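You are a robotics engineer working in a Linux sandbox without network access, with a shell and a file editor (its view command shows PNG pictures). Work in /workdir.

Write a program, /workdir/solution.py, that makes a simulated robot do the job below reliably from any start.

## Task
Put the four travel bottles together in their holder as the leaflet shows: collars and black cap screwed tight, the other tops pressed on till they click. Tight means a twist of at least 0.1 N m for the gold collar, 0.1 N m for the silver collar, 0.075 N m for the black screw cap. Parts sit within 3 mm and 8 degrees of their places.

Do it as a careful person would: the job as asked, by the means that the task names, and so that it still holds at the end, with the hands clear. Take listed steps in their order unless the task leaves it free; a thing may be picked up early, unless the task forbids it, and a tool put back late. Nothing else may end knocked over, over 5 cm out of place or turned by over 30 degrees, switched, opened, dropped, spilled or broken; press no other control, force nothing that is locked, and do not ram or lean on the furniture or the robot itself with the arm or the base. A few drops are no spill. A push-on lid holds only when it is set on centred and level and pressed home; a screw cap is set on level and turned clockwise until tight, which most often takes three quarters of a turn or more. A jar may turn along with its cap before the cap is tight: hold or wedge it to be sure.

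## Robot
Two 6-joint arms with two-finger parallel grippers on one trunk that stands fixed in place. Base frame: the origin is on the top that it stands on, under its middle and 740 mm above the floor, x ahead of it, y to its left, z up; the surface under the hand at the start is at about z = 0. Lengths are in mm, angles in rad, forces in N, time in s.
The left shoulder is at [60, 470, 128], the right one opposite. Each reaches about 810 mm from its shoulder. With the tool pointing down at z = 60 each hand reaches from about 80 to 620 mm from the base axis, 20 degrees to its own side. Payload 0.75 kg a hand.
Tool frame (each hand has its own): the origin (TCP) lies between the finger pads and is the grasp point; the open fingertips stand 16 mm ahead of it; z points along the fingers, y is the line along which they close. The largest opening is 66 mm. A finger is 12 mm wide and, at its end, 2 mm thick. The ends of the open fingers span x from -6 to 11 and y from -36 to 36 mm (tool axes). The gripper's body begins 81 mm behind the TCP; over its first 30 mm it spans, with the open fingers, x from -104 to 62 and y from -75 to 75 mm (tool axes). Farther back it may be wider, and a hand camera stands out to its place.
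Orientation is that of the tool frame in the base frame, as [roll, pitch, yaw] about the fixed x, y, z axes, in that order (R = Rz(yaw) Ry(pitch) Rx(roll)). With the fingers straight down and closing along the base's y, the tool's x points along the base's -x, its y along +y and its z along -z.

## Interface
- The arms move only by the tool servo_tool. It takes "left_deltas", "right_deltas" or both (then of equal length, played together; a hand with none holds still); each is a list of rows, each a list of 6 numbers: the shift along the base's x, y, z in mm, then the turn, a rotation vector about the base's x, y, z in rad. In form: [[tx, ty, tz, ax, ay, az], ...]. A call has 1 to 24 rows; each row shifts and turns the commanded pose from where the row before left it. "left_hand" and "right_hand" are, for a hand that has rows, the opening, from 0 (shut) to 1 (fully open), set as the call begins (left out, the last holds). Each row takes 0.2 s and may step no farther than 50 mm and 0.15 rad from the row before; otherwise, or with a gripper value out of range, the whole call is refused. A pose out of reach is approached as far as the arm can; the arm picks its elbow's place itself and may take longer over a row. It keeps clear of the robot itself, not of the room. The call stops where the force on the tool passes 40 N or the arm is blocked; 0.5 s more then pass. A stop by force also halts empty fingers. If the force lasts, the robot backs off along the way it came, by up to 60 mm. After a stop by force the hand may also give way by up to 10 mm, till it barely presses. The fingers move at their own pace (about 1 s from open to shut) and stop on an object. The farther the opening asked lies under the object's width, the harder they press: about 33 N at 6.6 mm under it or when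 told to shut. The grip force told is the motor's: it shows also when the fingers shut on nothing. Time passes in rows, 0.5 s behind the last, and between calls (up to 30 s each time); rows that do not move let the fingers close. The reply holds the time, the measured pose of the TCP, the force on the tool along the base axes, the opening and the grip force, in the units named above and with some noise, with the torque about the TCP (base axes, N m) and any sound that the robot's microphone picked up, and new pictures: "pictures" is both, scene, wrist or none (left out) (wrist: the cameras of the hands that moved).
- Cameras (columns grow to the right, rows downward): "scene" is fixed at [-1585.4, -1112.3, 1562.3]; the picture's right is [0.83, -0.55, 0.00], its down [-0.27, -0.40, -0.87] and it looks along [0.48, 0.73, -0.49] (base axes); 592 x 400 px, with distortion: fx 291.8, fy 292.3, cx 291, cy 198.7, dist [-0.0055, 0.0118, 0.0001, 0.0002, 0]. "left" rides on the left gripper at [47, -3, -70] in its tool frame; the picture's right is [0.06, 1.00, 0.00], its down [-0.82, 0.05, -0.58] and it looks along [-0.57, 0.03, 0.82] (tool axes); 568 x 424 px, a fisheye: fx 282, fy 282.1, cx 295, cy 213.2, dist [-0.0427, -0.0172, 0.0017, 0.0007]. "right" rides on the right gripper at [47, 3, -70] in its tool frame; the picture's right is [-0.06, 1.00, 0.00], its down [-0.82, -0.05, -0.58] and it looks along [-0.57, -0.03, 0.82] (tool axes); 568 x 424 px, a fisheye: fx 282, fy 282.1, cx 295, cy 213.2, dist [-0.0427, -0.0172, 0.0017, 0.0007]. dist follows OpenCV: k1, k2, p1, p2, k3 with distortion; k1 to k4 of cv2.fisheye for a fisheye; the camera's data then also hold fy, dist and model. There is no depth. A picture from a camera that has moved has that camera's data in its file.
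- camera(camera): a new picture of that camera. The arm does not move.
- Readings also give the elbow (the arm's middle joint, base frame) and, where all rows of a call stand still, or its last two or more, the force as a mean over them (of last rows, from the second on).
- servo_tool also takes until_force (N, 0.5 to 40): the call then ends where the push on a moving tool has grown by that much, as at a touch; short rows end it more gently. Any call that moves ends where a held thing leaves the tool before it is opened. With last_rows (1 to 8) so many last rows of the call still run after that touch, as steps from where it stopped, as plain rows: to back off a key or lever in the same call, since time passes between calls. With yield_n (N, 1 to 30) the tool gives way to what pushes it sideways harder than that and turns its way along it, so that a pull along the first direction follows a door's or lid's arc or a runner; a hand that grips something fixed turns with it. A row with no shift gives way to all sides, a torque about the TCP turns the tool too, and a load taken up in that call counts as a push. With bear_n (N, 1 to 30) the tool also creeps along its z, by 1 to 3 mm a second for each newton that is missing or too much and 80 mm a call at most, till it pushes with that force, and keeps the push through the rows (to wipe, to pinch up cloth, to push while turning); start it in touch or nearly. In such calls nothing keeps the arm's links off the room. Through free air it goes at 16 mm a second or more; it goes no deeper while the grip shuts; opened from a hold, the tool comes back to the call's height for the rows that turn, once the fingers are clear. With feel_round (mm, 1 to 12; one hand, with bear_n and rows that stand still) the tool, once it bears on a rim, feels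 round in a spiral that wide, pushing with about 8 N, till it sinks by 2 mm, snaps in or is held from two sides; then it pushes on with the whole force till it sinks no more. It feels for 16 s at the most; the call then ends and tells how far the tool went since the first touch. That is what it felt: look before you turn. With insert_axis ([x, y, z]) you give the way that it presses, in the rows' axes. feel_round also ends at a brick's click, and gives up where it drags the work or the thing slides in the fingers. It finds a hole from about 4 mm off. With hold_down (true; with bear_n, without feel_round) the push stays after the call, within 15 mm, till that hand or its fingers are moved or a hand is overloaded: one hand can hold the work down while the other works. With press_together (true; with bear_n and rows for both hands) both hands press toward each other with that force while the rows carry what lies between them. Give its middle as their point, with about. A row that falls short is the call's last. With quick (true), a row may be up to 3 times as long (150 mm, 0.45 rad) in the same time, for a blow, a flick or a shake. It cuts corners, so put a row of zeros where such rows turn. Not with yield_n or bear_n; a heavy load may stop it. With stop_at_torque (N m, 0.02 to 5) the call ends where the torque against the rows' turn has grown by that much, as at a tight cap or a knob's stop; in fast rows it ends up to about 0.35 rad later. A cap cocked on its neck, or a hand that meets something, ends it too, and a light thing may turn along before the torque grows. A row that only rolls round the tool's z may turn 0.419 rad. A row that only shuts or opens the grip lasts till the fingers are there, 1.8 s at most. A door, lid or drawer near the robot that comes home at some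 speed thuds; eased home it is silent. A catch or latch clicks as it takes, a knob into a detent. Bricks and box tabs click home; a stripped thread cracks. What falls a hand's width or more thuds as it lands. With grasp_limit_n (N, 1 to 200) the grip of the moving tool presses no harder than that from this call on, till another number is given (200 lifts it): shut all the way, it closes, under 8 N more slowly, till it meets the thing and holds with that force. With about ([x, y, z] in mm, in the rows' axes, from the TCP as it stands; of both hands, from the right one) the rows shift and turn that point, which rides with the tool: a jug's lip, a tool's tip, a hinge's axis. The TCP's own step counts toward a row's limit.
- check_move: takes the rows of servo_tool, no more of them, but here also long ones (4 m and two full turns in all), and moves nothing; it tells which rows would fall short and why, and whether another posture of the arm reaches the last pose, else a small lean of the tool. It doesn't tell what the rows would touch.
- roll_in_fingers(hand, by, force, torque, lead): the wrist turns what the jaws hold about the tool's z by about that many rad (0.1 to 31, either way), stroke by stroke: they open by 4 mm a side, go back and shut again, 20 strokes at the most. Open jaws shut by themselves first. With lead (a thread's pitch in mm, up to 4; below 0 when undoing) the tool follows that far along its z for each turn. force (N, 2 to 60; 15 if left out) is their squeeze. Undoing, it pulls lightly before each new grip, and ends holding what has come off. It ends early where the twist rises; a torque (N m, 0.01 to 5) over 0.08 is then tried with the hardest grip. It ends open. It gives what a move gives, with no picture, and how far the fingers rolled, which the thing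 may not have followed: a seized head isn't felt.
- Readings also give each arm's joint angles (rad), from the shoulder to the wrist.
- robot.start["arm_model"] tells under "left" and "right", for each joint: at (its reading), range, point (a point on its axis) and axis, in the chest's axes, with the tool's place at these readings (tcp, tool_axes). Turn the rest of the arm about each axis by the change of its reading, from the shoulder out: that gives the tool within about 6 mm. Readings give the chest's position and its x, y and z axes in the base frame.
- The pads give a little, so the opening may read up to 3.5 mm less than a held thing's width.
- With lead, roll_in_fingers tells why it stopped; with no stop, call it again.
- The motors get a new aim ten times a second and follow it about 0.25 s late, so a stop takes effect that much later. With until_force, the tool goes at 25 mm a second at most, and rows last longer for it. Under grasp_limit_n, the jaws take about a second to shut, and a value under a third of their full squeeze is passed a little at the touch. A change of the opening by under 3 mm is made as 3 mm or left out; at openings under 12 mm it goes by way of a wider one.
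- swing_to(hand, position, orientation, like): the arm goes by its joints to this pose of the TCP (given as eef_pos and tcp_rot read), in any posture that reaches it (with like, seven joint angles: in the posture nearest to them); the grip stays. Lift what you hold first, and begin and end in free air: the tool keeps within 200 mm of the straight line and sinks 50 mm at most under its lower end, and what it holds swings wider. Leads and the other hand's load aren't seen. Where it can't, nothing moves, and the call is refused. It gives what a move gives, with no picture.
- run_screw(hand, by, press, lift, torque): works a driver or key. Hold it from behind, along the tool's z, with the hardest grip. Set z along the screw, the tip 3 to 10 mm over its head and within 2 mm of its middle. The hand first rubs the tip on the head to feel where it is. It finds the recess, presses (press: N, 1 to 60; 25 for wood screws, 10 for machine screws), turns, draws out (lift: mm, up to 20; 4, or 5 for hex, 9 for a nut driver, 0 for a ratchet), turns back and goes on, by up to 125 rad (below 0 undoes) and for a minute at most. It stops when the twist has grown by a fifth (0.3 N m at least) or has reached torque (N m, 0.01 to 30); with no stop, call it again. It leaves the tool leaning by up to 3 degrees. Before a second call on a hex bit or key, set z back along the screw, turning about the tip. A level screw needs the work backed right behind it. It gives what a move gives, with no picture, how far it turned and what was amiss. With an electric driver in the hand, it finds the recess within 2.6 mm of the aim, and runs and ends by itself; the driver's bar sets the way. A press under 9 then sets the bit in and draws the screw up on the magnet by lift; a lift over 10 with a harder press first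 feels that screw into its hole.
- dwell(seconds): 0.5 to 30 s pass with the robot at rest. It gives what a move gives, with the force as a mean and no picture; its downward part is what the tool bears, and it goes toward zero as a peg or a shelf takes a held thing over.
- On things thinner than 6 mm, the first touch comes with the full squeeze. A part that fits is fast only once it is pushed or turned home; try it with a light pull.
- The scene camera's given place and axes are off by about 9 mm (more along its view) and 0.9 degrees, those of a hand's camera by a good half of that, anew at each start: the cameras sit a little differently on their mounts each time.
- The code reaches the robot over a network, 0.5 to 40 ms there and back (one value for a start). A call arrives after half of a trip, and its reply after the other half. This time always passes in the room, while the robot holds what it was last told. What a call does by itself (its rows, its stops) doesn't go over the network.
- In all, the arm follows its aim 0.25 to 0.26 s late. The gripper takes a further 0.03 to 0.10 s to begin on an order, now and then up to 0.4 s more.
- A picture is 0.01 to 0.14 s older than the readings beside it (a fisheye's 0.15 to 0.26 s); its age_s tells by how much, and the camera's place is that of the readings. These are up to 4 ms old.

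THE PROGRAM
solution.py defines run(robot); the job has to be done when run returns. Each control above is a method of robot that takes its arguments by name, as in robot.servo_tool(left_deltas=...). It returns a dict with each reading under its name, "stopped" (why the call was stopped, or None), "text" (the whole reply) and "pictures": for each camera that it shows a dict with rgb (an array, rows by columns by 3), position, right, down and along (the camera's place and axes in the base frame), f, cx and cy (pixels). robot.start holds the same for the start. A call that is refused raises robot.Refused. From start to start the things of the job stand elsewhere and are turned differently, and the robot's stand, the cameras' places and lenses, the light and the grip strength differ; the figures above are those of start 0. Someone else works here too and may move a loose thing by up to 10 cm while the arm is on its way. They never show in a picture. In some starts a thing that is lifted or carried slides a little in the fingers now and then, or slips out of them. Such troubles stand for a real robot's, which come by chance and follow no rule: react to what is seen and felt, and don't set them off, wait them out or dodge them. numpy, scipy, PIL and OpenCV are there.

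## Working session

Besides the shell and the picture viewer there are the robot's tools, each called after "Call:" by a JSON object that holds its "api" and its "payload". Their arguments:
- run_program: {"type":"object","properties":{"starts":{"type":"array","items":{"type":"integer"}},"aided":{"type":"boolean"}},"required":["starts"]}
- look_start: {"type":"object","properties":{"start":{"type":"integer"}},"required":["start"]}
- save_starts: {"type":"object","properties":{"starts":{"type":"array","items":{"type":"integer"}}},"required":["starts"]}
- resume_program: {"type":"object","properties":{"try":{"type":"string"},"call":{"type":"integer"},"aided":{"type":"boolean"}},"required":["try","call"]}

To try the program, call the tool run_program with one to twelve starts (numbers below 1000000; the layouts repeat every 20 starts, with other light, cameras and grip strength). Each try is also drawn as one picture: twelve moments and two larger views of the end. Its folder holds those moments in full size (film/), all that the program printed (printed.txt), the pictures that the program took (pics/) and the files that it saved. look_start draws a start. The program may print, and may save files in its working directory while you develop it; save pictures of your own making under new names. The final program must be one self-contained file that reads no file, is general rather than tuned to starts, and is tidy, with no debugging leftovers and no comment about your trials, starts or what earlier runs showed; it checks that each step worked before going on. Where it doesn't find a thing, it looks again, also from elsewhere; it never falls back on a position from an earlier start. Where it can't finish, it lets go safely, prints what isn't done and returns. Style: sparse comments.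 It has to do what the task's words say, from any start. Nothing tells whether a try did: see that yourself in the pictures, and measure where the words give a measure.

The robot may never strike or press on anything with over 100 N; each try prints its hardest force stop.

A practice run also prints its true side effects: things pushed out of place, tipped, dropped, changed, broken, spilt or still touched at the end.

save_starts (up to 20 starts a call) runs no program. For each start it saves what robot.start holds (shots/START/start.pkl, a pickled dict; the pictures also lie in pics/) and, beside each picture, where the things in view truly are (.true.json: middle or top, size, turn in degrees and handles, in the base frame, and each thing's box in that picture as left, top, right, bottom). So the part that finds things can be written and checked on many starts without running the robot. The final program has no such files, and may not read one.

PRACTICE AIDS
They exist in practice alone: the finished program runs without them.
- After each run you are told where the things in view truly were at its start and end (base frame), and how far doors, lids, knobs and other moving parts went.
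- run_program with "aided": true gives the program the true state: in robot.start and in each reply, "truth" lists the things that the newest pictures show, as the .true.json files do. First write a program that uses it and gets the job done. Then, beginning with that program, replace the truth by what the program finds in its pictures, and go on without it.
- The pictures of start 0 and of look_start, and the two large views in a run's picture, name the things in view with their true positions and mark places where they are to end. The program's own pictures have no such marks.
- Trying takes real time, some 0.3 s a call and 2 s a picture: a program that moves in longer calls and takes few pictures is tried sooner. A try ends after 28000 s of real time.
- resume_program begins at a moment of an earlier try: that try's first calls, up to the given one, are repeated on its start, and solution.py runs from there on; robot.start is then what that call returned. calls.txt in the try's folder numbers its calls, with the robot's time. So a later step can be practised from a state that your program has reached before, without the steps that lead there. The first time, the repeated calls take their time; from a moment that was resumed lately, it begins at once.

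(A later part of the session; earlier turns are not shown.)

```bash
cd /workdir && wc -l src/*.py dev/*.py && cat build.py && cat src/a_geo.py src/b_shapes.py src/b_things.py
```

```text
   154 src/a_geo.py
   105 src/b_shapes.py
    56 src/b_things.py
   200 src/c_view.py
   197 src/d_scene.py
    86 src/d_search.py
   189 src/d_sight.py
   137 src/e_arm.py
    61 src/f_room.py
   140 src/g_hand.py
    63 src/h_desk.py
   171 src/i_plan.py
   218 src/j_handle.py
   121 src/k_job.py
    66 dev/ba.py
     4 dev/ed.py
    36 dev/ex.py
     1 dev/fake.py
   120 dev/geo.py
    67 dev/harness.py
    87 dev/hold0.py
    23 dev/hold1.py
    31 dev/kin1.py
    46 dev/kin2.py
    11 dev/kin3.py
    14 dev/lg.py
  1924 dev/lib.py
    45 dev/m_exp1.py
    52 dev/m_exp2.py
    54 dev/m_exp3.py
    14 dev/m_inspect.py
    44 dev/m_job.py
    15 dev/m_stair.py
    13 dev/m_survey.py
    16 dev/plot.py
   110 dev/rp.py
    44 dev/sheet.py
    12 dev/show.py
    14 dev/tt.py
  4761 total
import sys, glob
src = '\n\n'.join(open(f).read() for f in sorted(glob.glob('/workdir/src/*.py')))
open('/workdir/dev/lib.py', 'w').write(src)
if len(sys.argv) > 1:
    src += '\n\n' + open('/workdir/dev/harness.py').read() + '\n\n' + open(sys.argv[1]).read()
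open('/workdir/solution.py', 'w').write(src)
import math

import cv2
import numpy as np
from scipy.spatial import ConvexHull
from scipy.spatial.transform import Rotation

# ---------------------------------------------------------------- geometry and arm kinematics

HANDS = ('left', 'right')
SIDE = {'left': -1., 'right': 1.}
OTHER = {'left': 'right', 'right': 'left'}
UP = np.array([0., 0., 1.])
DEG = math.pi / 180
UPPER_ARM, FOREARM, WRIST = (60., 300.), 300., 199.7
JOINT_MIN = np.array([-1.2, -1.1, .36, -2.3, .15, -2.95])
JOINT_MAX = np.array([2.6, 1.17, 2.95, 2.3, 2.13, 2.95])
STROKE = 66.


def rot(w):
    return cv2.Rodrigues(np.asarray(w, float))[0]


def rotvec(R):
    return Rotation.from_matrix(R).as_rotvec()


def norm(v):
    return np.sqrt((np.asarray(v) ** 2).sum(-1))


def unit(v):
    return np.asarray(v, float) / np.maximum(norm(v), 1e-12)[..., None]


def cross(a, b):
    a, b = np.asarray(a), np.asarray(b)
    return a[..., [1, 2, 0]] * b[..., [2, 0, 1]] - a[..., [2, 0, 1]] * b[..., [1, 2, 0]]


def ramp(x, zero, one):
    return np.clip((x - zero) / (one - zero), 0, 1)


def ry(a):
    c, s = math.cos(a), math.sin(a)
    return np.array([[c, 0, s], [0, 1., 0], [-s, 0, c]])


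def rz(a):
    c, s = math.cos(a), math.sin(a)
    return np.array([[c, -s, 0], [s, c, 0], [0, 0, 1.]])


def pose(R=np.eye(3), p=(0, 0, 0)):
    T = np.eye(4)
    T[:3, :3], T[:3, 3] = R, p
    return T


def inv(T):
    return pose(T[:3, :3].T, -T[:3, :3].T @ T[:3, 3])


def apply(T, P):
    return np.asarray(P) @ T[:3, :3].T + T[:3, 3]


def shifted(T, d):
    return pose(T[:3, :3], T[:3, 3] + d)


def nudged(T, twist):
    return pose(rot(twist[3:6]) @ T[:3, :3], T[:3, 3] + twist[:3])


def twist_to(T, goal):
    return np.r_[goal[:3, 3] - T[:3, 3], rotvec(goal[:3, :3] @ T[:3, :3].T)]


def carry_over(lever):
    """Maps a twist about one point to the same twist about the point `lever` away."""
    A = np.eye(6)
    A[:3, 3:] = cross(np.eye(3), lever).T
    return A


def turn_onto(a, b):
    c = cross(a, b)
    return rot(unit(c) * math.atan2(norm(c), a @ b))


def tool_axes(heading, tilt):
    """Fingers down, leaning forward along `heading` by `tilt`; the camera is behind them."""
    return rz(heading) @ ry(math.pi - tilt)


def shoulder(h):
    return np.array([60., -470. * SIDE[h], 128.])


def chain(h, q):
    """Tool pose, and a point and the axis of each joint."""
    s, base = SIDE[h], shoulder(h)
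    R1 = rz(s * q[0])
    elbow = base + R1 @ ry(q[1]) @ np.array([UPPER_ARM[0], 0, UPPER_ARM[1]])
    R3 = R1 @ ry(q[1] + q[2])
    wrist = elbow + FOREARM * R3[:, 2]
    R4 = R3 @ rz(s * q[3])
    R = R4 @ ry(q[4]) @ rz(s * q[5])
    points = np.array([base, base, elbow, wrist, wrist, wrist])
    axes = np.array([s * UP, R1[:, 1], R1[:, 1], s * R3[:, 2], R4[:, 1], s * R[:, 2]])
    return pose(R, wrist + WRIST * R[:, 2]), points, axes


def fk(h, q):
    return chain(h, q)[0]


def jacobian(h, q):
    T, points, axes = chain(h, q)
    return np.r_[cross(axes, T[:3, 3] - points).T, axes.T]


def ik(h, T):
    s, a, b = SIDE[h], math.hypot(*UPPER_ARM), FOREARM
    x, y, z = T[:3, 3] - WRIST * T[:3, 2] - shoulder(h)
    d = math.sqrt(x * x + y * y + z * z)
    if not 60 < d < a + b:
        return None
    azimuth = math.atan2(y, x)
    upper = math.atan2(math.hypot(x, y), z) - math.acos((a * a + d * d - b * b) / (2 * a * d))
    fore = upper + math.pi - math.acos((a * a + b * b - d * d) / (2 * a * b))
    lift = upper - math.atan2(*UPPER_ARM)
    M = (rz(azimuth) @ ry(fore)).T @ T[:3, :3]
    return np.array([s * azimuth, lift, fore - lift, s * math.atan2(M[1, 2], M[0, 2]),
                     math.acos(min(1, max(-1, M[2, 2]))), s * math.atan2(M[2, 1], -M[2, 0])])


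def slack(q):
    """Distance to the nearest joint limit; negative where the posture is not allowed."""
    return -1. if q is None else min((q - JOINT_MIN).min(), (JOINT_MAX - q).min())


def gravity_load(h, q):
    T, points, axes = chain(h, q)
    masses = ((.8, .35 * points[1] + .65 * points[2], 2), (.35, .6 * points[2] + .4 * points[3], 3),
              (.4, .2 * points[2] + .8 * points[3], 4), (.7, points[3] + 85 * T[:3, 2] - 8 * T[:3, 0], 6))
    torque = np.zeros(6)
    for mass, centre, n in masses:
        arm = (centre - points[:n]) / 1000
        torque[:n] += 9.81 * mass * (axes[:n, 1] * arm[:, 0] - axes[:n, 0] * arm[:, 1])
    return torque
# ---------------------------------------------------------------- shapes

# Colours relative to the table's grey: hue and its spread (degrees), saturation range, brightness range.
LOOKS = {
    'blue': (227, 22, .25, 2, .12, 9), 'green': (132, 35, .25, 2, .10, 9), 'orange': (22, 7, .54, 2, .25, 9),
    'magenta': (342, 12, .45, 2, .25, 9), 'red': (4, 10, .48, 2, .25, 9), 'gold': (52, 11, .25, 2, .15, 9),
    'pink': (348, 18, .25, 2, .35, 9), 'wood': (35, 10, .25, .72, .30, 9), 'black': (0, 999, -1, .35, -1, .72),
    'white': (0, 999, -1, .22, .62, 9), 'silver': (0, 999, -1, .30, .12, 9)}
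LOOK_NAMES = list(LOOKS)
LOOK_TABLE = np.array(list(LOOKS.values()), np.float32)
OUTLINE, CREASE, FOOT, RIM = range(4)


def edge_points(a, b, n1, n2, kind, look, slop):
    """Rows of: point, tangent, the two face normals, length, kind of edge, look, and how far off it may lie."""
    length = norm(b - a)
    n = max(1, round(length / 1.5))
    rest = np.r_[(b - a) / length, n1, n2, length / n, kind, LOOK_NAMES.index(look), slop]
    return np.c_[a + np.outer((np.arange(n) + .5) / n, b - a), np.tile(rest, (n, 1))]


class Solid:
    """A convex piece. Without a look it only hides and obstructs."""

    def __init__(self, points, look=None, slop=.1):
        points = np.array(points, float)
        hull = ConvexHull(points)
        self.planes = np.unique(hull.equations.round(4), axis=0)
        self.corners = points[hull.vertices]
        self.centre = (points.min(0) + points.max(0)) / 2
        self.radius = norm(points - self.centre).max()
        self.edges = []
        normals = hull.equations[:, :3]
        for i, k in np.argwhere(hull.neighbors > np.arange(len(normals))[:, None]) if look else ():
            n1, n2 = sorted((normals[i], normals[hull.neighbors[i, k]]), key=lambda n: -n[2])
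            if n1 @ n2 < .9999:
                a, b = points[np.delete(hull.simplices[i], k)]
                kind = OUTLINE if look != 'wood' else CREASE if n1[2] > .9 else FOOT
                self.edges.append(edge_points(a, b, n1, n2, kind, look, slop + .3 * (kind == FOOT)))


class Shape:
    def __init__(self, *solids, rims=()):
        self.solids = solids
        self.edges = np.vstack([np.zeros((0, 16))] + [e for s in solids for e in s.edges] + list(rims))
        self.corners = np.vstack([s.corners for s in solids])
        self.low, self.high = self.corners.min(0), self.corners.max(0)
        self.centre = (self.low + self.high) / 2
        self.radius = norm(self.corners - self.centre).max()

    def distance(self, points):
        return np.min([(points @ s.planes[:, :3].T + s.planes[:, 3]).max(1) for s in self.solids], 0)


def ring(z, half, corner=None, n=24):
    corner = half if corner is None else corner
    angle = (np.arange(n) + .5) * 2 * math.pi / n
    around = np.c_[np.cos(angle), np.sin(angle)]
    return np.c_[np.sign(around) * (half - corner) + around * corner * 1.004, np.full(n, z)]


def turned(look, *rings, n=24, slop=.2):
    return Solid(np.vstack([ring(*r, n=n) for r in rings]), look, slop)


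def box(x, y, z, look=None):
    return Solid([(a, b, c) for a in x for b in y for c in z], look)


def opening(points, normal, look, slop=.3):
    points = np.array(points, float)
    return np.vstack([edge_points(a, b, normal, points.mean(0) - (a + b) / 2, RIM, look, slop)
                      for a, b in zip(points, np.roll(points, 1, 0))])


def square(y, half, z):
    return [(-half, y - half, z), (half, y - half, z), (half, y + half, z), (-half, y + half, z)]


def bottle(look, half, corner, shoulder_z, neck_z, top, neck, height):
    return Shape(turned(look, (0, half - .8, corner - .5), (1, half, corner), (shoulder_z, half, corner),
                        (neck_z, top, corner)),
                 turned(look, (neck_z, neck), (height - 1, neck), (height, neck - .7)))


def finger(side):
    frame = [(-1, 0, 16), (8.8, 0, 16), (-1, 1.5, 16), (8.8, 1.8, 16), (-26, 6.8, -52), (-26, 27, -52), (-21, 24, -36),
             (26, 6.8, -51), (26, 27, -51), (19, 24, -35), (-23, 7.4, -58), (24, 7.4, -58), (-23, 27, -58), (24, 27, -58)]
    return Shape(Solid(np.array(frame) * [1, side, 1]), box((-18.5, 18.5), (7.4 * side, 27.5 * side), (-82, -55)))


# Finger edges that the hand's own camera sees against the background: both ends, and the way out of the finger.
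JAW_EDGES = np.array([
    [-1.1, -.06, 15.6, -24.06, 6.34, -47.37, -1, 0, 0], [0, -.07, 15.92, 7.5, -.02, 16.02, 0, -1, 1],
    [8.85, 1.97, 15.6, 17.01, 20.2, -25.61, 1, 1, 0], [-18.08, 7.61, -56.62, -18.69, 7.87, -61.58, -1, 0, 0],
    [6.02, 7.43, -55.71, 14.02, 7.49, -55.7, 0, 0, 1], [10.74, 4.55, -42.96, 15.1, 7.09, -48.26, -1, 0, -1]])


def open_jaws(edges):
    rims = []
    for side in (1, -1):
        for a, b, outward in edges.reshape(-1, 3, 3) * [1, side, 1]:
            apart = np.array([0, side * STROKE / 2, 0])
            rims.append(edge_points(a + apart, b + apart, np.array([1, -side, -1]), outward, RIM, 'black', 0))
    return Shape(box((-1, 1), (-1, 1), (-91, -89)), rims=rims)
FINGERS = {side: finger(side) for side in (1, -1)}
JAWS = open_jaws(JAW_EDGES)
WRIST_PARTS = Shape(box((-30, 45), (-75, 75), (-112, -80)), box((-104, 62), (-28, 28), (-150, -81)),
                    box((-35, 35), (-35, 35), (-215, -112)), box((30, 66), (-22, 22), (-90, -64)))

POCKETS = {'spray bottle': (90, 19), 'dropper bottle': (25, 16), 'roller bottle': (-33, 13),
           'dabber bottle': (-90, 17)}
HOLES = {'spray pump': 67.5, 'pipette': 22.5, 'glass stopper': -67.5}


def holder_shape(hx=32, hy=125, top=26, pockets=POCKETS.values()):
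    return Shape(box((-hx, hx), (-hy, hy), (0, top), 'wood'),
                 *[box((-11, 11), (s * hy, s * (hy + 22)), (0, 3)) for s in (1, -1)],
                 rims=[opening(square(y, half, top - 1.4), UP, 'wood', .7) for y, half in pockets])


def rack_shape(hx=16, hy=99, top=70, beam=20, post=8, foot=4.3, fx=24.9, hole=4.6):
    return Shape(box((-hx, hx), (-hy, hy), (top - beam, top), 'wood'), box((-fx, fx), (-hy, hy), (0, foot), 'wood'),
                 *[box((-hx, hx), (s * (hy - post), s * hy), (foot, top - beam), 'wood') for s in (1, -1)],
                 *[box((-11, 11), (s * hy, s * (hy + 22)), (0, 3)) for s in (1, -1)],
                 rims=[opening(ring(top, hole) + [0, -22.5, 0], UP, 'wood')])


HOLDER, RACK = holder_shape(), rack_shape()
LEAFLET = Shape(Solid([(x, y, z) for y in (-210, 210) for x, z in ((0, 0), (193, 265), (193, 0))]))

# Plan views for the search: height, look, and rectangles (x, y, half x, half y, weight).
PLANS = {
    'holder': (26, 'wood', [(0, 0, 42, 135, -.5), (0, 0, 32, 125, 1)] + [(0, y, a, a, -1.5) for y, a in POCKETS.values()]),
    'rack': (70, 'wood', [(0, 0, 28, 110, -.6), (0, 0, 16, 99, 1)]),
    'leaflet': (0, 'white', [(-5, 0, 25, 235, -1), (10, 0, 10, 210, 1.5)])}

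SHAPES = {
    'spray bottle': bottle('blue', 18, 5.8, 55.8, 60, 15.2, 9.6, 74),
    'dropper bottle': bottle('green', 15, 4.8, 49.7, 54, 12.2, 8.1, 68),
    'roller bottle': bottle('orange', 12, 3.8, 55.7, 60, 9.2, 7.1, 74),
    'dabber bottle': bottle('magenta', 16, 5.2, 35.7, 40, 13.2, 8.1, 54),
    'blue cap': Shape(turned('blue', (0, 16.85), (45.5, 16.85), (46.1, 16.2)), rims=[opening(ring(0, 14), -UP, 'blue')]),
    'gold collar': Shape(turned('gold', (0, 16.5), (1.8, 16.5)), turned('gold', (1.8, 13.6), (12.8, 13.6), (14.3, 12.5)),
                         rims=[opening(ring(14.3, 6.45), UP, 'gold', .15)]),
    'red bulb': Shape(turned('red', (0, 8.2), (21, 9), (26, 8.7), (30.5, 7.3), (33.3, 4)),
                      rims=[opening(ring(0, 4.3), -UP, 'red')]),
    'black screw cap': Shape(turned('black', (0, 11), (29.2, 11), (30, 10.2)), rims=[opening(ring(0, 7.7), -UP, 'silver')]),
    'silver collar': Shape(turned('silver', (0, 12), (12.8, 12), (14.3, 11.2), slop=.3),
                           rims=[opening(ring(14.3, 4.6), UP, 'silver', .15)]),
    'spray head': Shape(turned('black', (0, 7), (13.3, 7), (13.9, 6.4))),
    'roller ball': Shape(turned('white', (0, 3.2), (1, 3.9), (8, 3.9), slop=.3),
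                         turned('white', (8, 6.9), (16, 6.9), (19.7, 5.2), slop=.3),
                         turned('silver', (19.7, 4), (22, 2.8), (23, 1), slop=.5)),
    'spray pump': Shape(turned('white', (0, 1.55), (54, 1.55), n=12), turned(None, (54, 4), (61.5, 4)),
                        turned('white', (61.5, 9), (63, 9)), turned('white', (63, 6.05), (76.4, 6.05)),
                        turned('white', (76.4, 2), (85.3, 2), n=12)),
    'pipette': Shape(turned('white', (0, 1), (8, 3.4), (57.5, 3.4), n=12), turned('white', (57.5, 7.5), (59, 7.5)),
                     turned('white', (59, 4.1), (72.7, 4.1), (73.4, 3.4))),
    'glass stopper': Shape(turned('pink', (0, 1.5), (34, 1.5), n=12), turned(None, (34, 4), (42, 4)),
                           turned('pink', (42, 7), (46.6, 8.7), (59, 8.6), (72.2, 2.1)))}
```

```bash
cd /workdir && cat src/c_view.py src/d_scene.py src/d_search.py
```

```text
# ---------------------------------------------------------------- pictures

class Lens:
    def __init__(self, picture):
        self.f = np.array([picture['f'], picture['fy']], np.float32)
        self.c = np.array([picture['cx'], picture['cy']], np.float32)
        self.k = [float(k) for k in picture['dist']]
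        self.size = np.array(picture['rgb'].shape[1::-1])

    def bend(self, angle):
        t2, k = np.minimum(angle, 1.2) ** 2, self.k
        return angle * (1 + t2 * (k[0] + t2 * (k[1] + t2 * (k[2] + t2 * k[3]))))

    def project(self, P):
        r = np.hypot(P[..., 0], P[..., 1]) + 1e-9
        return P[..., :2] * (self.bend(np.arctan2(r, P[..., 2])) / r)[..., None] * self.f + self.c

    def rays(self, step):
        flat = (np.dstack(np.meshgrid(*[np.arange(0, n + step, step) for n in self.size])) - self.c) / self.f
        angles = np.linspace(0, 1.6, 300)
        angle = np.interp(norm(flat), self.bend(angles), angles)[..., None]
        return np.dstack([unit(flat) * np.sin(angle), np.cos(angle)])

    def shows(self, uv, margin=4):
        return ((uv > margin) & (uv < self.size - 1 - margin)).all(-1) & (norm(uv - self.c) < .96 * self.f[0] - margin)


def sample(image, uv, how=cv2.INTER_LINEAR):
    uv = uv.astype(np.float32)
    return cv2.remap(image, uv[..., 0], uv[..., 1], how)


def likeness(hsv, look):
    """0 to 1: how well colours suit a look (a row of LOOK_TABLE, or one row for each row of colours)."""
    hue, spread, s_low, s_high, v_low, v_high = np.asarray(look, np.float32).T[..., None]
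    h, s, v = hsv[..., 0], hsv[..., 1], hsv[..., 2]
    off = abs((h + 25 * (s - .3) * (hue == LOOKS['gold'][0]) - hue + 180) % 360 - 180)
    worst = np.minimum.reduce([(spread - off) / 6, (s - s_low) / .12, (s_high - s) / .12,
                               (v - v_low) / .12, (v_high - v) / .12])
    return np.clip(worst + .5, 0, 1)


def to_hsv(colours):
    return cv2.cvtColor(np.maximum(colours, 0).astype(np.float32), cv2.COLOR_RGB2HSV)


class View:
    """A hand camera's picture with the readings of its moment."""

    def __init__(self, picture, h, joints, openings):
        self.rgb, self.lens, self.h, self.joints, self.openings = picture['rgb'], Lens(picture), h, joints, openings
        self.grey = np.full(3, 160, np.float32)

    def balance(self, camera, fallback):
        x, y = np.meshgrid(np.arange(90., 480, 8), np.arange(-500., 500, 8))
        P = apply(inv(camera), np.dstack([x, y, 0 * x]))
        uv = self.lens.project(P)
        colours, seen = sample(self.rgb, uv).astype(np.float32), self.lens.shows(uv, 30)
        level = colours.max(2)
        seen &= (level > 85) & (colours.min(2) > .8 * level)
        if seen.sum() < 40:
            self.grey = fallback
            return
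        colours, weight = colours[seen], norm(P[seen]) ** -3
        order = np.argsort(colours.sum(1))
        middle = colours[order[np.searchsorted(np.cumsum(weight[order]), weight.sum() / 2)]].sum()
        self.grey = np.median(colours[abs(colours.sum(1) / middle - 1) < .08], 0)

    def image(self):
        return cv2.GaussianBlur(self.rgb.astype(np.float32), (0, 0), .6) / self.grey


def crossings(shape, T, points, margin):
    """For sight lines to `points` (camera frame): the share of the way at which each enters the shape."""
    eye, rays = -T[:3, 3] @ T[:3, :3], points @ T[:3, :3]
    entry, directions = np.full(len(points), np.inf), unit(rays)
    for solid in shape.solids:
        to_centre = solid.centre - eye
        near = np.nonzero(to_centre @ to_centre - (directions @ to_centre) ** 2 < (solid.radius + 2 * margin) ** 2)[0]
        if len(near):
            rate = rays[near] @ solid.planes[:, :3].T + 1e-12
            t = (margin - solid.planes[:, :3] @ eye - solid.planes[:, 3]) / rate
            first, last = np.where(rate < 0, t, -np.inf).max(1), np.where(rate > 0, t, np.inf).min(1)
            entry[near] = np.minimum(entry[near], np.where((first < last) & (first > 0), first, np.inf))
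    return entry


def outline(lens, shape, T, others, held=False):
    """The shape's visible edge points: pixel, normal in the picture, its rate with the pose, row in shape.edges.

    Of a held part, edges against the dark fingers are left out.
    """
    E = shape.edges
    toward = unit(-T[:3, 3] @ T[:3, :3] - E[:, :3])
    f1, f2, kind = (E[:, 6:9] * toward).sum(1), (E[:, 9:12] * toward).sum(1), E[:, 13]
    inner = np.where(kind == RIM, f1 > .25, (kind == CREASE) & (f1 > .1) & (f2 > 0))
    broad = np.maximum(f1, f2) > np.where(kind == FOOT, .35, 0)
    rows = np.nonzero(inner | (kind != RIM) & (f1 * f2 < 0) & broad)[0]
    P = apply(T, E[rows, :3])
    across = cross(E[rows, 3:6], toward[rows])
    pixels = E[rows, 12] * norm(across) * lens.f[0] / norm(P) * lens.shows(lens.project(P))
    tally = np.cumsum(pixels) // max(1.5, pixels.sum() / 260)
    keep = np.diff(tally, prepend=0) > 0
    rows, P, across = rows[keep], P[keep], unit(across[keep])
    E, inner = E[rows], inner[rows]
    outward = E[:, 9:12] + E[:, 6:9] * np.where(E[:, 13] == RIM, 0, np.where(inner, -1, 1))[:, None]
    across = (across * np.sign((across * outward).sum(1))[:, None]) @ T[:3, :3].T
    keep = crossings(shape, T, P + .3 * across * ~inner[:, None], 0) > np.where(inner, 1 - 4 / norm(P), 9)
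    for other, place in others:
        keep &= crossings(other, place, P, .8) > (1.5 if held and other in FINGERS.values() else 1 - 1.5 / norm(P))
    P, across, rows = P[keep], across[keep], rows[keep]
    uv = lens.project(P)
    along = unit(lens.project(P + .1 * E[keep, 3:6] @ T[:3, :3].T) - uv)
    normal = along[:, ::-1] * [1, -1]
    scale = ((lens.project(P + .1 * across) - uv) * normal).sum(1) * 10
    rate = across * abs(scale)[:, None]
    return uv, normal * np.sign(scale)[:, None], np.c_[rate, cross(P - T[:3, 3], rate)], rows, inner[keep]


def probe(image, uv, normal, looks, inner, reach):
    """The likeliest edges along each normal: offsets and weights, and how well the colour inside suits."""
    steps = np.arange(-reach - 2, reach + 2.1, .5)
    line = sample(image, uv[:, None] + steps[:, None] * normal[:, None], cv2.INTER_CUBIC)
    hsv = to_hsv(line)
    like = likeness(hsv, LOOK_TABLE[looks])
    slope = norm(line[:, 5:-3] - line[:, 3:-5])
    ratio = (hsv[:, :-8, 2] + .02) / (hsv[:, 8:, 2] + .02)
    names = np.array(LOOK_NAMES)[looks][:, None]
    differs = np.maximum((1 - like[:, 8:]) * (names != 'black'), np.select(
        [names == 'black', inner[:, None] | (names == 'wood'), names == 'silver', names == 'white'],
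        [ramp(ratio, .85, .62), ramp(ratio, 1.04, 1.14), .8 + 0 * ratio, ramp(ratio, .6, 1.15)], 0))
    weight = like[:, :-8] * differs * slope / (slope + .06) * ramp(slope, .015, .04)
    weight *= .4 + .6 * slope / (slope.max(1, keepdims=True) + 1e-6)
    weight[:, 1:-1] *= (slope[:, 1:-1] >= slope[:, :-2]) & (slope[:, 1:-1] > slope[:, 2:])
    i, j = np.arange(len(uv))[:, None], np.argsort(-weight[:, 1:-1], axis=1)[:, :4] + 1
    before, peak, after = slope[i, j - 1], slope[i, j], slope[i, j + 1]
    offset = steps[j + 4] + np.clip(.25 * (before - after) / np.minimum(before - 2 * peak + after, -1e-6), -.5, .5)
    return offset, weight[i, j], like[:, len(steps) // 2 - 4]


def likeliest(offset, weight, J, S):
    """The pose step with most edges behind it, out of a grid along the least known directions; and the grid's pitch."""
    values, vectors = np.linalg.eigh(S)
    root = vectors * np.sqrt(np.maximum(values, 0))
    _, sizes, directions = np.linalg.svd(J @ root / len(J) ** .5, full_matrices=False)
    axes = [np.linspace(-3, 3, n) if n > 1 else [0] for n in np.minimum(2 * (2 * sizes[:3]).astype(int) + 1, (19, 15, 7))]
    grid = np.stack(np.meshgrid(*axes), -1).reshape(-1, 3)
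    steps, few = grid @ directions[:3] @ root.T, slice(None, None, 1 + len(J) // 70)
    pitch = max(1., sizes[0] / 4, sizes[1] / 3, sizes[2] / 1.5, sizes[3])
    miss = (offset[few] - (steps @ J[few].T)[..., None]) / pitch
    support = (np.sqrt(weight[few]) / (1 + miss ** 2 / 2) ** 2).max(2).mean(1)
    return steps[np.argmax(support - .006 * (grid ** 2).sum(1))], pitch


class Fit:
    """A shape's pose in the camera frame, drawn onto the edges in the picture from a guess with covariance S.

    Besides the pose it allows for blur that widens the outline, and for a small shift and stretch of the picture.
    """

    def __init__(self, lens, image, shape, guess, S, others, held=False):
        self.quality, self.count, self.T = 0., 0, guess
        prior = np.diag(np.r_[np.zeros(6), .35, .25, .25, .002] ** 2)
        prior[:6, :6] = S
        z, blur = np.zeros(10), None
        for _ in range(6):
            self.T, at = nudged(guess, z), np.r_[z[:6], np.zeros(4)]
            uv, normal, J, rows, inner = outline(lens, shape, self.T, others, held)
            if len(uv) < 12:
                return
            first = blur is None
            if first:
                blur = float(np.clip(np.sqrt(np.percentile((J @ S * J).sum(1), 90)), 1.6, 12))
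            slop = np.hypot(.45, shape.edges[rows, 15] * norm(J[:, :3]))
            J = np.c_[J, ~inner, normal, ((uv - lens.c) * normal).sum(1)]
            looks = shape.edges[rows, 14].astype(int)
            if held:
                looks[looks == LOOK_NAMES.index('white')] = LOOK_NAMES.index('silver')
            offset, weight, inside = probe(image, uv, normal, looks, inner, math.ceil(2.5 * blur + 2))
            if first:
                z[:6], pitch = likeliest(offset, weight, J[:, :6], S)
                blur = min(blur, 1.6 * pitch)
            for sigma in np.hypot(np.outer([1, .8, .6, .45], blur), slop):
                miss = (offset - (J @ (z - at))[:, None]) / sigma[:, None]
                w = weight / (1 + miss ** 2 / 6) ** 3.5
                total = w.sum(1)
                target = (w * offset).sum(1) / (total + 1e-9)
                trust = total / (total + .1) * min(1, 100 / len(uv)) / sigma ** 2
                A, b = (J.T * trust) @ J, J.T @ (trust * target)
                z = prior @ np.linalg.solve(np.eye(10) + A @ prior, b + A @ at)
            if blur <= .8 and abs(J[:, :6] @ (z - at)[:6]).max() < .7:
                break
            blur = max(.8, .45 * blur)
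        gain = A[:6, 6:] @ np.linalg.inv(A[6:, 6:] + np.linalg.inv(prior[6:, 6:]))
        self.information, self.pull = A[:6, :6] - gain @ A[6:, :6], b[:6] - gain @ b[6:]
        miss = (offset - (J @ (z - at))[:, None]) / np.hypot(slop, .9)[:, None]
        self.found, self.count = (ramp(weight, .03, .2) * np.exp(-.5 * miss ** 2)).max(1), len(uv)
        self.quality, self.filled = self.found.mean(), inside.mean()
        self.surprise = float(z[:6] @ np.linalg.solve(S + 1e-8 * np.eye(6), z[:6]))
        self.uv, self.normal, self.offset, self.rows = uv, normal, target, rows
# ---------------------------------------------------------------- where things and hands truly are

# For each arm: joint zeros, joint flex under load, base pose, camera mount, and what the model leaves out.
ZERO, FLEX, BASE, MOUNT, REST = slice(0, 6), slice(6, 10), slice(10, 16), slice(16, 22), slice(22, 28)
ARM_SIGMA = np.r_[np.array([1.5, 1.2, 1.2, 4, 1.5, 2.5, .4, .8, 1, 1]) * DEG, 3, 3, 2, [.4 * DEG] * 3,
                  5, 5, 5, [.9 * DEG] * 3, .7, .7, .7, [.2 * DEG] * 3]


def spread(shift, turn):
    """Covariance of a pose from its deviations in mm and degrees."""
    return np.diag(np.r_[np.broadcast_to(shift, 3), np.broadcast_to(turn, 3) * DEG] ** 2)


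def both(R):
    return np.kron(np.eye(2), R)


class Body:
    """T is the pose on the table, or in the tool's frame while a hand holds it; None while it is lost."""

    def __init__(self, name, shape):
        self.name, self.shape, self.T, self.hand, self.at = name, shape, None, None, None


class Scene:
    """One Kalman filter over both arms' errors and all bodies' poses."""

    def __init__(self, link, bodies):
        self.link, self.bodies = link, bodies
        self.at = {h: slice(28 * i, 28 * i + 28) for i, h in enumerate(HANDS)}
        for i, body in enumerate(bodies):
            body.at = slice(56 + 6 * i, 62 + 6 * i)
        self.x = np.zeros(56)
        self.P = np.diag(np.r_[ARM_SIGMA, ARM_SIGMA, np.zeros(6 * len(bodies))] ** 2)
        self.seen_from = {h: link.joints(h) for h in HANDS}
        self.mounts, self.grey = {}, {h: np.full(3, 160, np.float32) for h in HANDS}
        self.jaws = {h: Body('jaws', JAWS) for h in HANDS}
        for h in HANDS:
            picture, reply = link.reply['pictures'][h], link.reply
            u, _, vt = np.linalg.svd(np.array([picture['right'], picture['down'], picture['along']]).T)
            tool = pose(Rotation.from_euler('xyz', reply[h + '_tcp_rot']).as_matrix(), reply[h + '_eef_pos'])
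            self.mounts[h] = inv(tool) @ pose(u @ vt, picture['position'])
            self.jaws[h].T, self.jaws[h].hand = np.eye(4), h

    def kept(self, h, q):
        moved = norm(q - self.seen_from[h])
        return math.exp(-(moved + .03 * (moved > 0)) / .4)

    def tool(self, h, q=None):
        """The true tool pose at these joint readings, and its rate with the state."""
        q = self.link.joints(h) if q is None else q
        x, load, kept = self.x[self.at[h]], gravity_load(h, q)[1:5], self.kept(h, q)
        true = q + x[ZERO] + np.r_[0, x[FLEX] * load, 0]
        T, rates = shifted(fk(h, true), -shoulder(h)), jacobian(h, true)
        J = np.zeros((6, len(self.P)))
        J[:, self.at[h]] = np.c_[rates, rates[:, 1:5] * load, carry_over(T[:3, 3]), np.zeros((6, 6)), kept * np.eye(6)]
        return nudged(pose(rot(x[BASE][3:]), shoulder(h) + x[BASE][:3]) @ T, kept * x[REST]), J

    def joints_for(self, h, goal):
        """The readings at which the true tool stands at `goal`; None if out of reach."""
        x = self.x[self.at[h]]
        goal = shifted(inv(pose(rot(x[BASE][3:]), shoulder(h) + x[BASE][:3])) @ goal, shoulder(h))
        q = ik(h, goal)
        for _ in range(2):
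            if q is None:
                return None
            true = ik(h, nudged(goal, -self.kept(h, q) * x[REST]))
            q = None if true is None else true - x[ZERO] - np.r_[0, x[FLEX] * gravity_load(h, q)[1:5], 0]
        return q if slack(q) > 0 else None

    def riding(self, h, q, T, at):
        tool, J = self.tool(h, q)
        J = carry_over(tool[:3, :3] @ T[:3, 3]) @ J
        if at:
            J[:, at] += both(tool[:3, :3])
        return tool @ T, J

    def mount(self, h):
        return nudged(self.mounts[h], self.x[self.at[h]][MOUNT])

    def camera(self, view):
        first = self.at[view.h].start + MOUNT.start
        return self.riding(view.h, view.joints[view.h], self.mount(view.h), slice(first, first + 6))

    def placed(self, body, view=None):
        if body.hand:
            return self.riding(body.hand, view and view.joints[body.hand], body.T, body.at)
        J = np.zeros((6, len(self.P)))
        J[:, body.at] = np.eye(6)
        return body.T, J

    def relative(self, view, body):
        (C, JC), (T, JT) = self.camera(view), self.placed(body, view)
        return inv(C) @ T, both(C[:3, :3].T) @ (JT - carry_over(T[:3, 3] - C[:3, 3]) @ JC)

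    def put(self, body, T, noise, J=None, hand=None):
        """Gives the body a new pose whose error is J times the state's error, plus noise."""
        J = np.zeros((6, len(self.P))) if J is None else J
        rows = J @ self.P
        own = rows @ J.T + noise
        self.P[body.at], self.P[:, body.at] = rows, rows.T
        self.P[body.at, body.at] = own
        body.T, body.hand = T, hand

    def put_on(self, body, parent, T, noise):
        J = carry_over(parent.T[:3, :3] @ T[:3, 3]) @ self.placed(parent)[1]
        self.put(body, parent.T @ T, noise, J)

    def put_in_hand(self, body, h, noise):
        self.arrive(h, self.link.joints(h))
        (tool, JH), (T, JT) = self.tool(h), self.placed(body)
        J = both(tool[:3, :3].T) @ (JT - carry_over(T[:3, 3] - tool[:3, 3]) @ JH)
        self.put(body, inv(tool) @ T, noise, J, h)

    def let_go(self, body, noise):
        self.arrive(body.hand, self.link.joints(body.hand))
        T, J = self.placed(body)
        self.put(body, T, noise, J)

    def know(self, body, H, miss, sigma):
        """Takes in that H times a twist of the body's pose should be `miss`."""
        PH = self.P[:, body.at] @ H.T
        gain = PH @ np.linalg.inv(H @ PH[body.at] + np.diag(np.square(sigma)))
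        self.move_by(gain @ miss)
        self.P = self.P - gain @ PH.T

    def arrive(self, h, q):
        kept, first = self.kept(h, q), self.at[h].start + REST.start
        rest = slice(first, first + 6)
        self.x[rest] *= kept
        self.P[rest] *= kept
        self.P[:, rest] *= kept
        self.P[rest, rest] += np.diag((1 - kept ** 2) * ARM_SIGMA[REST] ** 2)
        self.seen_from[h] = q

    def view(self, h, picture):
        view = View(picture, h, {k: self.link.joints(k) for k in HANDS}, {k: self.link.opening(k) for k in HANDS})
        view.balance(self.camera(view)[0], self.grey[h])
        self.grey[h] = view.grey
        return view

    def hands_in(self, view):
        for h in HANDS:
            tool = self.tool(h, view.joints[h])[0]
            for side, shape in FINGERS.items():
                yield shape, tool @ pose(p=(0, side * view.openings[h] / 2, 0))
            if h != view.h:
                yield WRIST_PARTS, tool

    def others(self, view, body=None):
        """Everything else that can be in the way of the view, in the camera's frame."""
        into = inv(self.camera(view)[0])
        shapes = [(b.shape, self.placed(b, view)[0]) for b in self.bodies if b is not body and b.T is not None]
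        return [(shape, into @ T) for shape, T in shapes + list(self.hands_in(view))]

    def fit(self, view, image, body, noise=0.):
        self.arrive(view.h, view.joints[view.h])
        T, H = self.relative(view, body)
        into = both(T[:3, :3] @ body.T[:3, :3].T)
        S = H @ self.P @ H.T + into @ (noise + np.zeros((6, 6))) @ into.T
        others = [] if body.shape is JAWS else self.others(view, body)
        return Fit(view.lens, image, body.shape, T, S, others, body.hand == view.h)

    def move_by(self, step):
        self.x = self.x + step[:56]
        for body in self.bodies:
            if body.T is not None and step[body.at].any():
                body.T = nudged(body.T, step[body.at])

    def mismatch(self, view, body, fit):
        """Chi-square of a fit against the scene as it stands."""
        T, H = self.relative(view, body)
        A, pull = fit.information, fit.pull - fit.information @ twist_to(fit.T, T)
        return pull @ np.linalg.solve(A + A @ H @ self.P @ H.T @ A + np.linalg.inv(spread(3, 10)), pull)

    def absorb(self, view, body, fit):
        self.arrive(view.h, view.joints[view.h])
        total = np.zeros(len(self.P))
        for _ in range(4):
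            T, H = self.relative(view, body)
            PH = self.P @ H.T
            gain = PH @ np.linalg.inv(np.eye(6) + fit.information @ H @ PH)
            step = gain @ (fit.pull - fit.information @ (twist_to(fit.T, T) - H @ total)) - total
            total += step
            self.move_by(step)
            if norm((H @ step)[3:]) < .01:
                break
        self.P = self.P - gain @ fit.information @ PH.T
        self.P = (self.P + self.P.T) / 2

    def memo(self):
        return self.x.copy(), self.P.copy(), dict(self.seen_from), [(b.T, b.hand) for b in self.bodies]

    def restore(self, memo):
        self.x, self.P, self.seen_from = memo[0].copy(), memo[1].copy(), dict(memo[2])
        for body, (T, hand) in zip(self.bodies, memo[3]):
            body.T, body.hand = T, hand
# ---------------------------------------------------------------- finding things

CELL = 3.
GRID = np.dstack(np.meshgrid(np.arange(-45, 720, CELL), np.arange(-600, 600, CELL), indexing='ij')).astype(np.float32)


def main_look(shape):
    return LOOK_NAMES[int(np.median(shape.edges[:, 14]))]


class Search:
    """Lays the views over one another on a level plane, leaving out what known things cover."""

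    def __init__(self, scene, views):
        self.scene, self.views = scene, views
        self.cameras = [scene.camera(view)[0] for view in views]
        self.rays = {view.h: view.lens.rays(3) for view in views}
        self.free = []
        for view in views:
            self.free.append(np.ones(self.rays[view.h].shape[:2], np.uint8))
            for shape, T in scene.others(view):
                self.cover(len(self.free) - 1, shape, T)

    def cover(self, i, shape, T):
        rays = self.rays[self.views[i].h]
        self.free[i] &= np.isinf(crossings(shape, T, rays.reshape(-1, 3), 3.)).reshape(rays.shape[:2])

    def exclude(self, body):
        for i, camera in enumerate(self.cameras):
            self.cover(i, body.shape, inv(camera) @ body.T)

    def layers(self, z):
        for view, camera, free in zip(self.views, self.cameras, self.free):
            into = inv(camera).astype(np.float32)
            P = GRID @ into[:3, :2].T + (into[:3, 2] * np.float32(z) + into[:3, 3])
            uv = view.lens.project(P)
            weight = view.lens.shows(uv) * sample(free, uv / 3, cv2.INTER_NEAREST) * (norm(P) / 300) ** -3
            yield to_hsv(sample(view.rgb, uv) / view.grey), weight

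    def evidence(self, z, look, rule=None):
        """How much each cell looks like `look`, and how well it is seen."""
        total, seen = 0, 0
        for hsv, weight in self.layers(z):
            like = likeness(hsv, LOOKS[look])
            if rule:
                like = like * rule(hsv[..., 2], like * weight)
            total, seen = total + like * weight, seen + weight
        return total / (seen + .02), seen / (seen + .05)

    def fixture(self, body, scales=(1.,)):
        """The best match of the body's plan view: score, pose, scale."""
        z, look, rectangles = PLANS[body.name]
        like, seen = self.evidence(z, look, brightest if look == 'wood' else lambda v, _: ramp(v, 1.05, 1.2))
        field, best = ((2 * like - 1) * seen).astype(np.float32), (-np.inf,)
        x, y = np.meshgrid(np.arange(-70, 71, CELL), np.arange(-240, 241, CELL), indexing='ij')
        for yaw in np.arange(-10, 11, 2) * DEG:
            for scale in scales:
                u, v = (x * math.cos(yaw) + y * math.sin(yaw)) / scale, (y * math.cos(yaw) - x * math.sin(yaw)) / scale
                plan = np.zeros(x.shape, np.float32)
                for cx, cy, hx, hy, weight in rectangles:
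                    plan[(abs(u - cx) < hx) & (abs(v - cy) < hy)] = weight
                score = cv2.filter2D(field, -1, plan / abs(plan).sum(), borderType=cv2.BORDER_CONSTANT)
                if score.max() > best[0]:
                    spot = GRID[np.unravel_index(score.argmax(), score.shape)]
                    best = score.max(), pose(rz(yaw), [*spot, 0]), scale
        return best

    def spots(self, part, z, size):
        """Places that look like the part, the likeliest first."""
        look = main_look(part.shape)
        rules = {'white': lambda v, _: ramp(against_ground(v), 1.03, 1.12),
                 'silver': lambda v, _: ramp(abs(against_ground(v) - 1), .1, .25)}
        like = self.evidence(z, look, rules.get(look))[0].astype(np.float32)
        near, far = (cv2.GaussianBlur(like, (0, 0), k * size / CELL) for k in (.3, 1.))
        score = near - far
        peaks = np.argwhere((score == cv2.dilate(score, np.ones((7, 7)))) & (score > .06))
        return sorted(((score[i, j], GRID[i, j]) for i, j in peaks), key=lambda p: -p[0])


def brightest(v, weight):
    strong = weight > .1 * weight.max()
    return ramp(v / np.percentile(v[strong], 80), .65, .8) if strong.any() else 0


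def against_ground(v):
    return v * 128 / np.maximum(cv2.medianBlur(np.clip(v * 128, 0, 255).astype(np.uint8), 19), 1)
```

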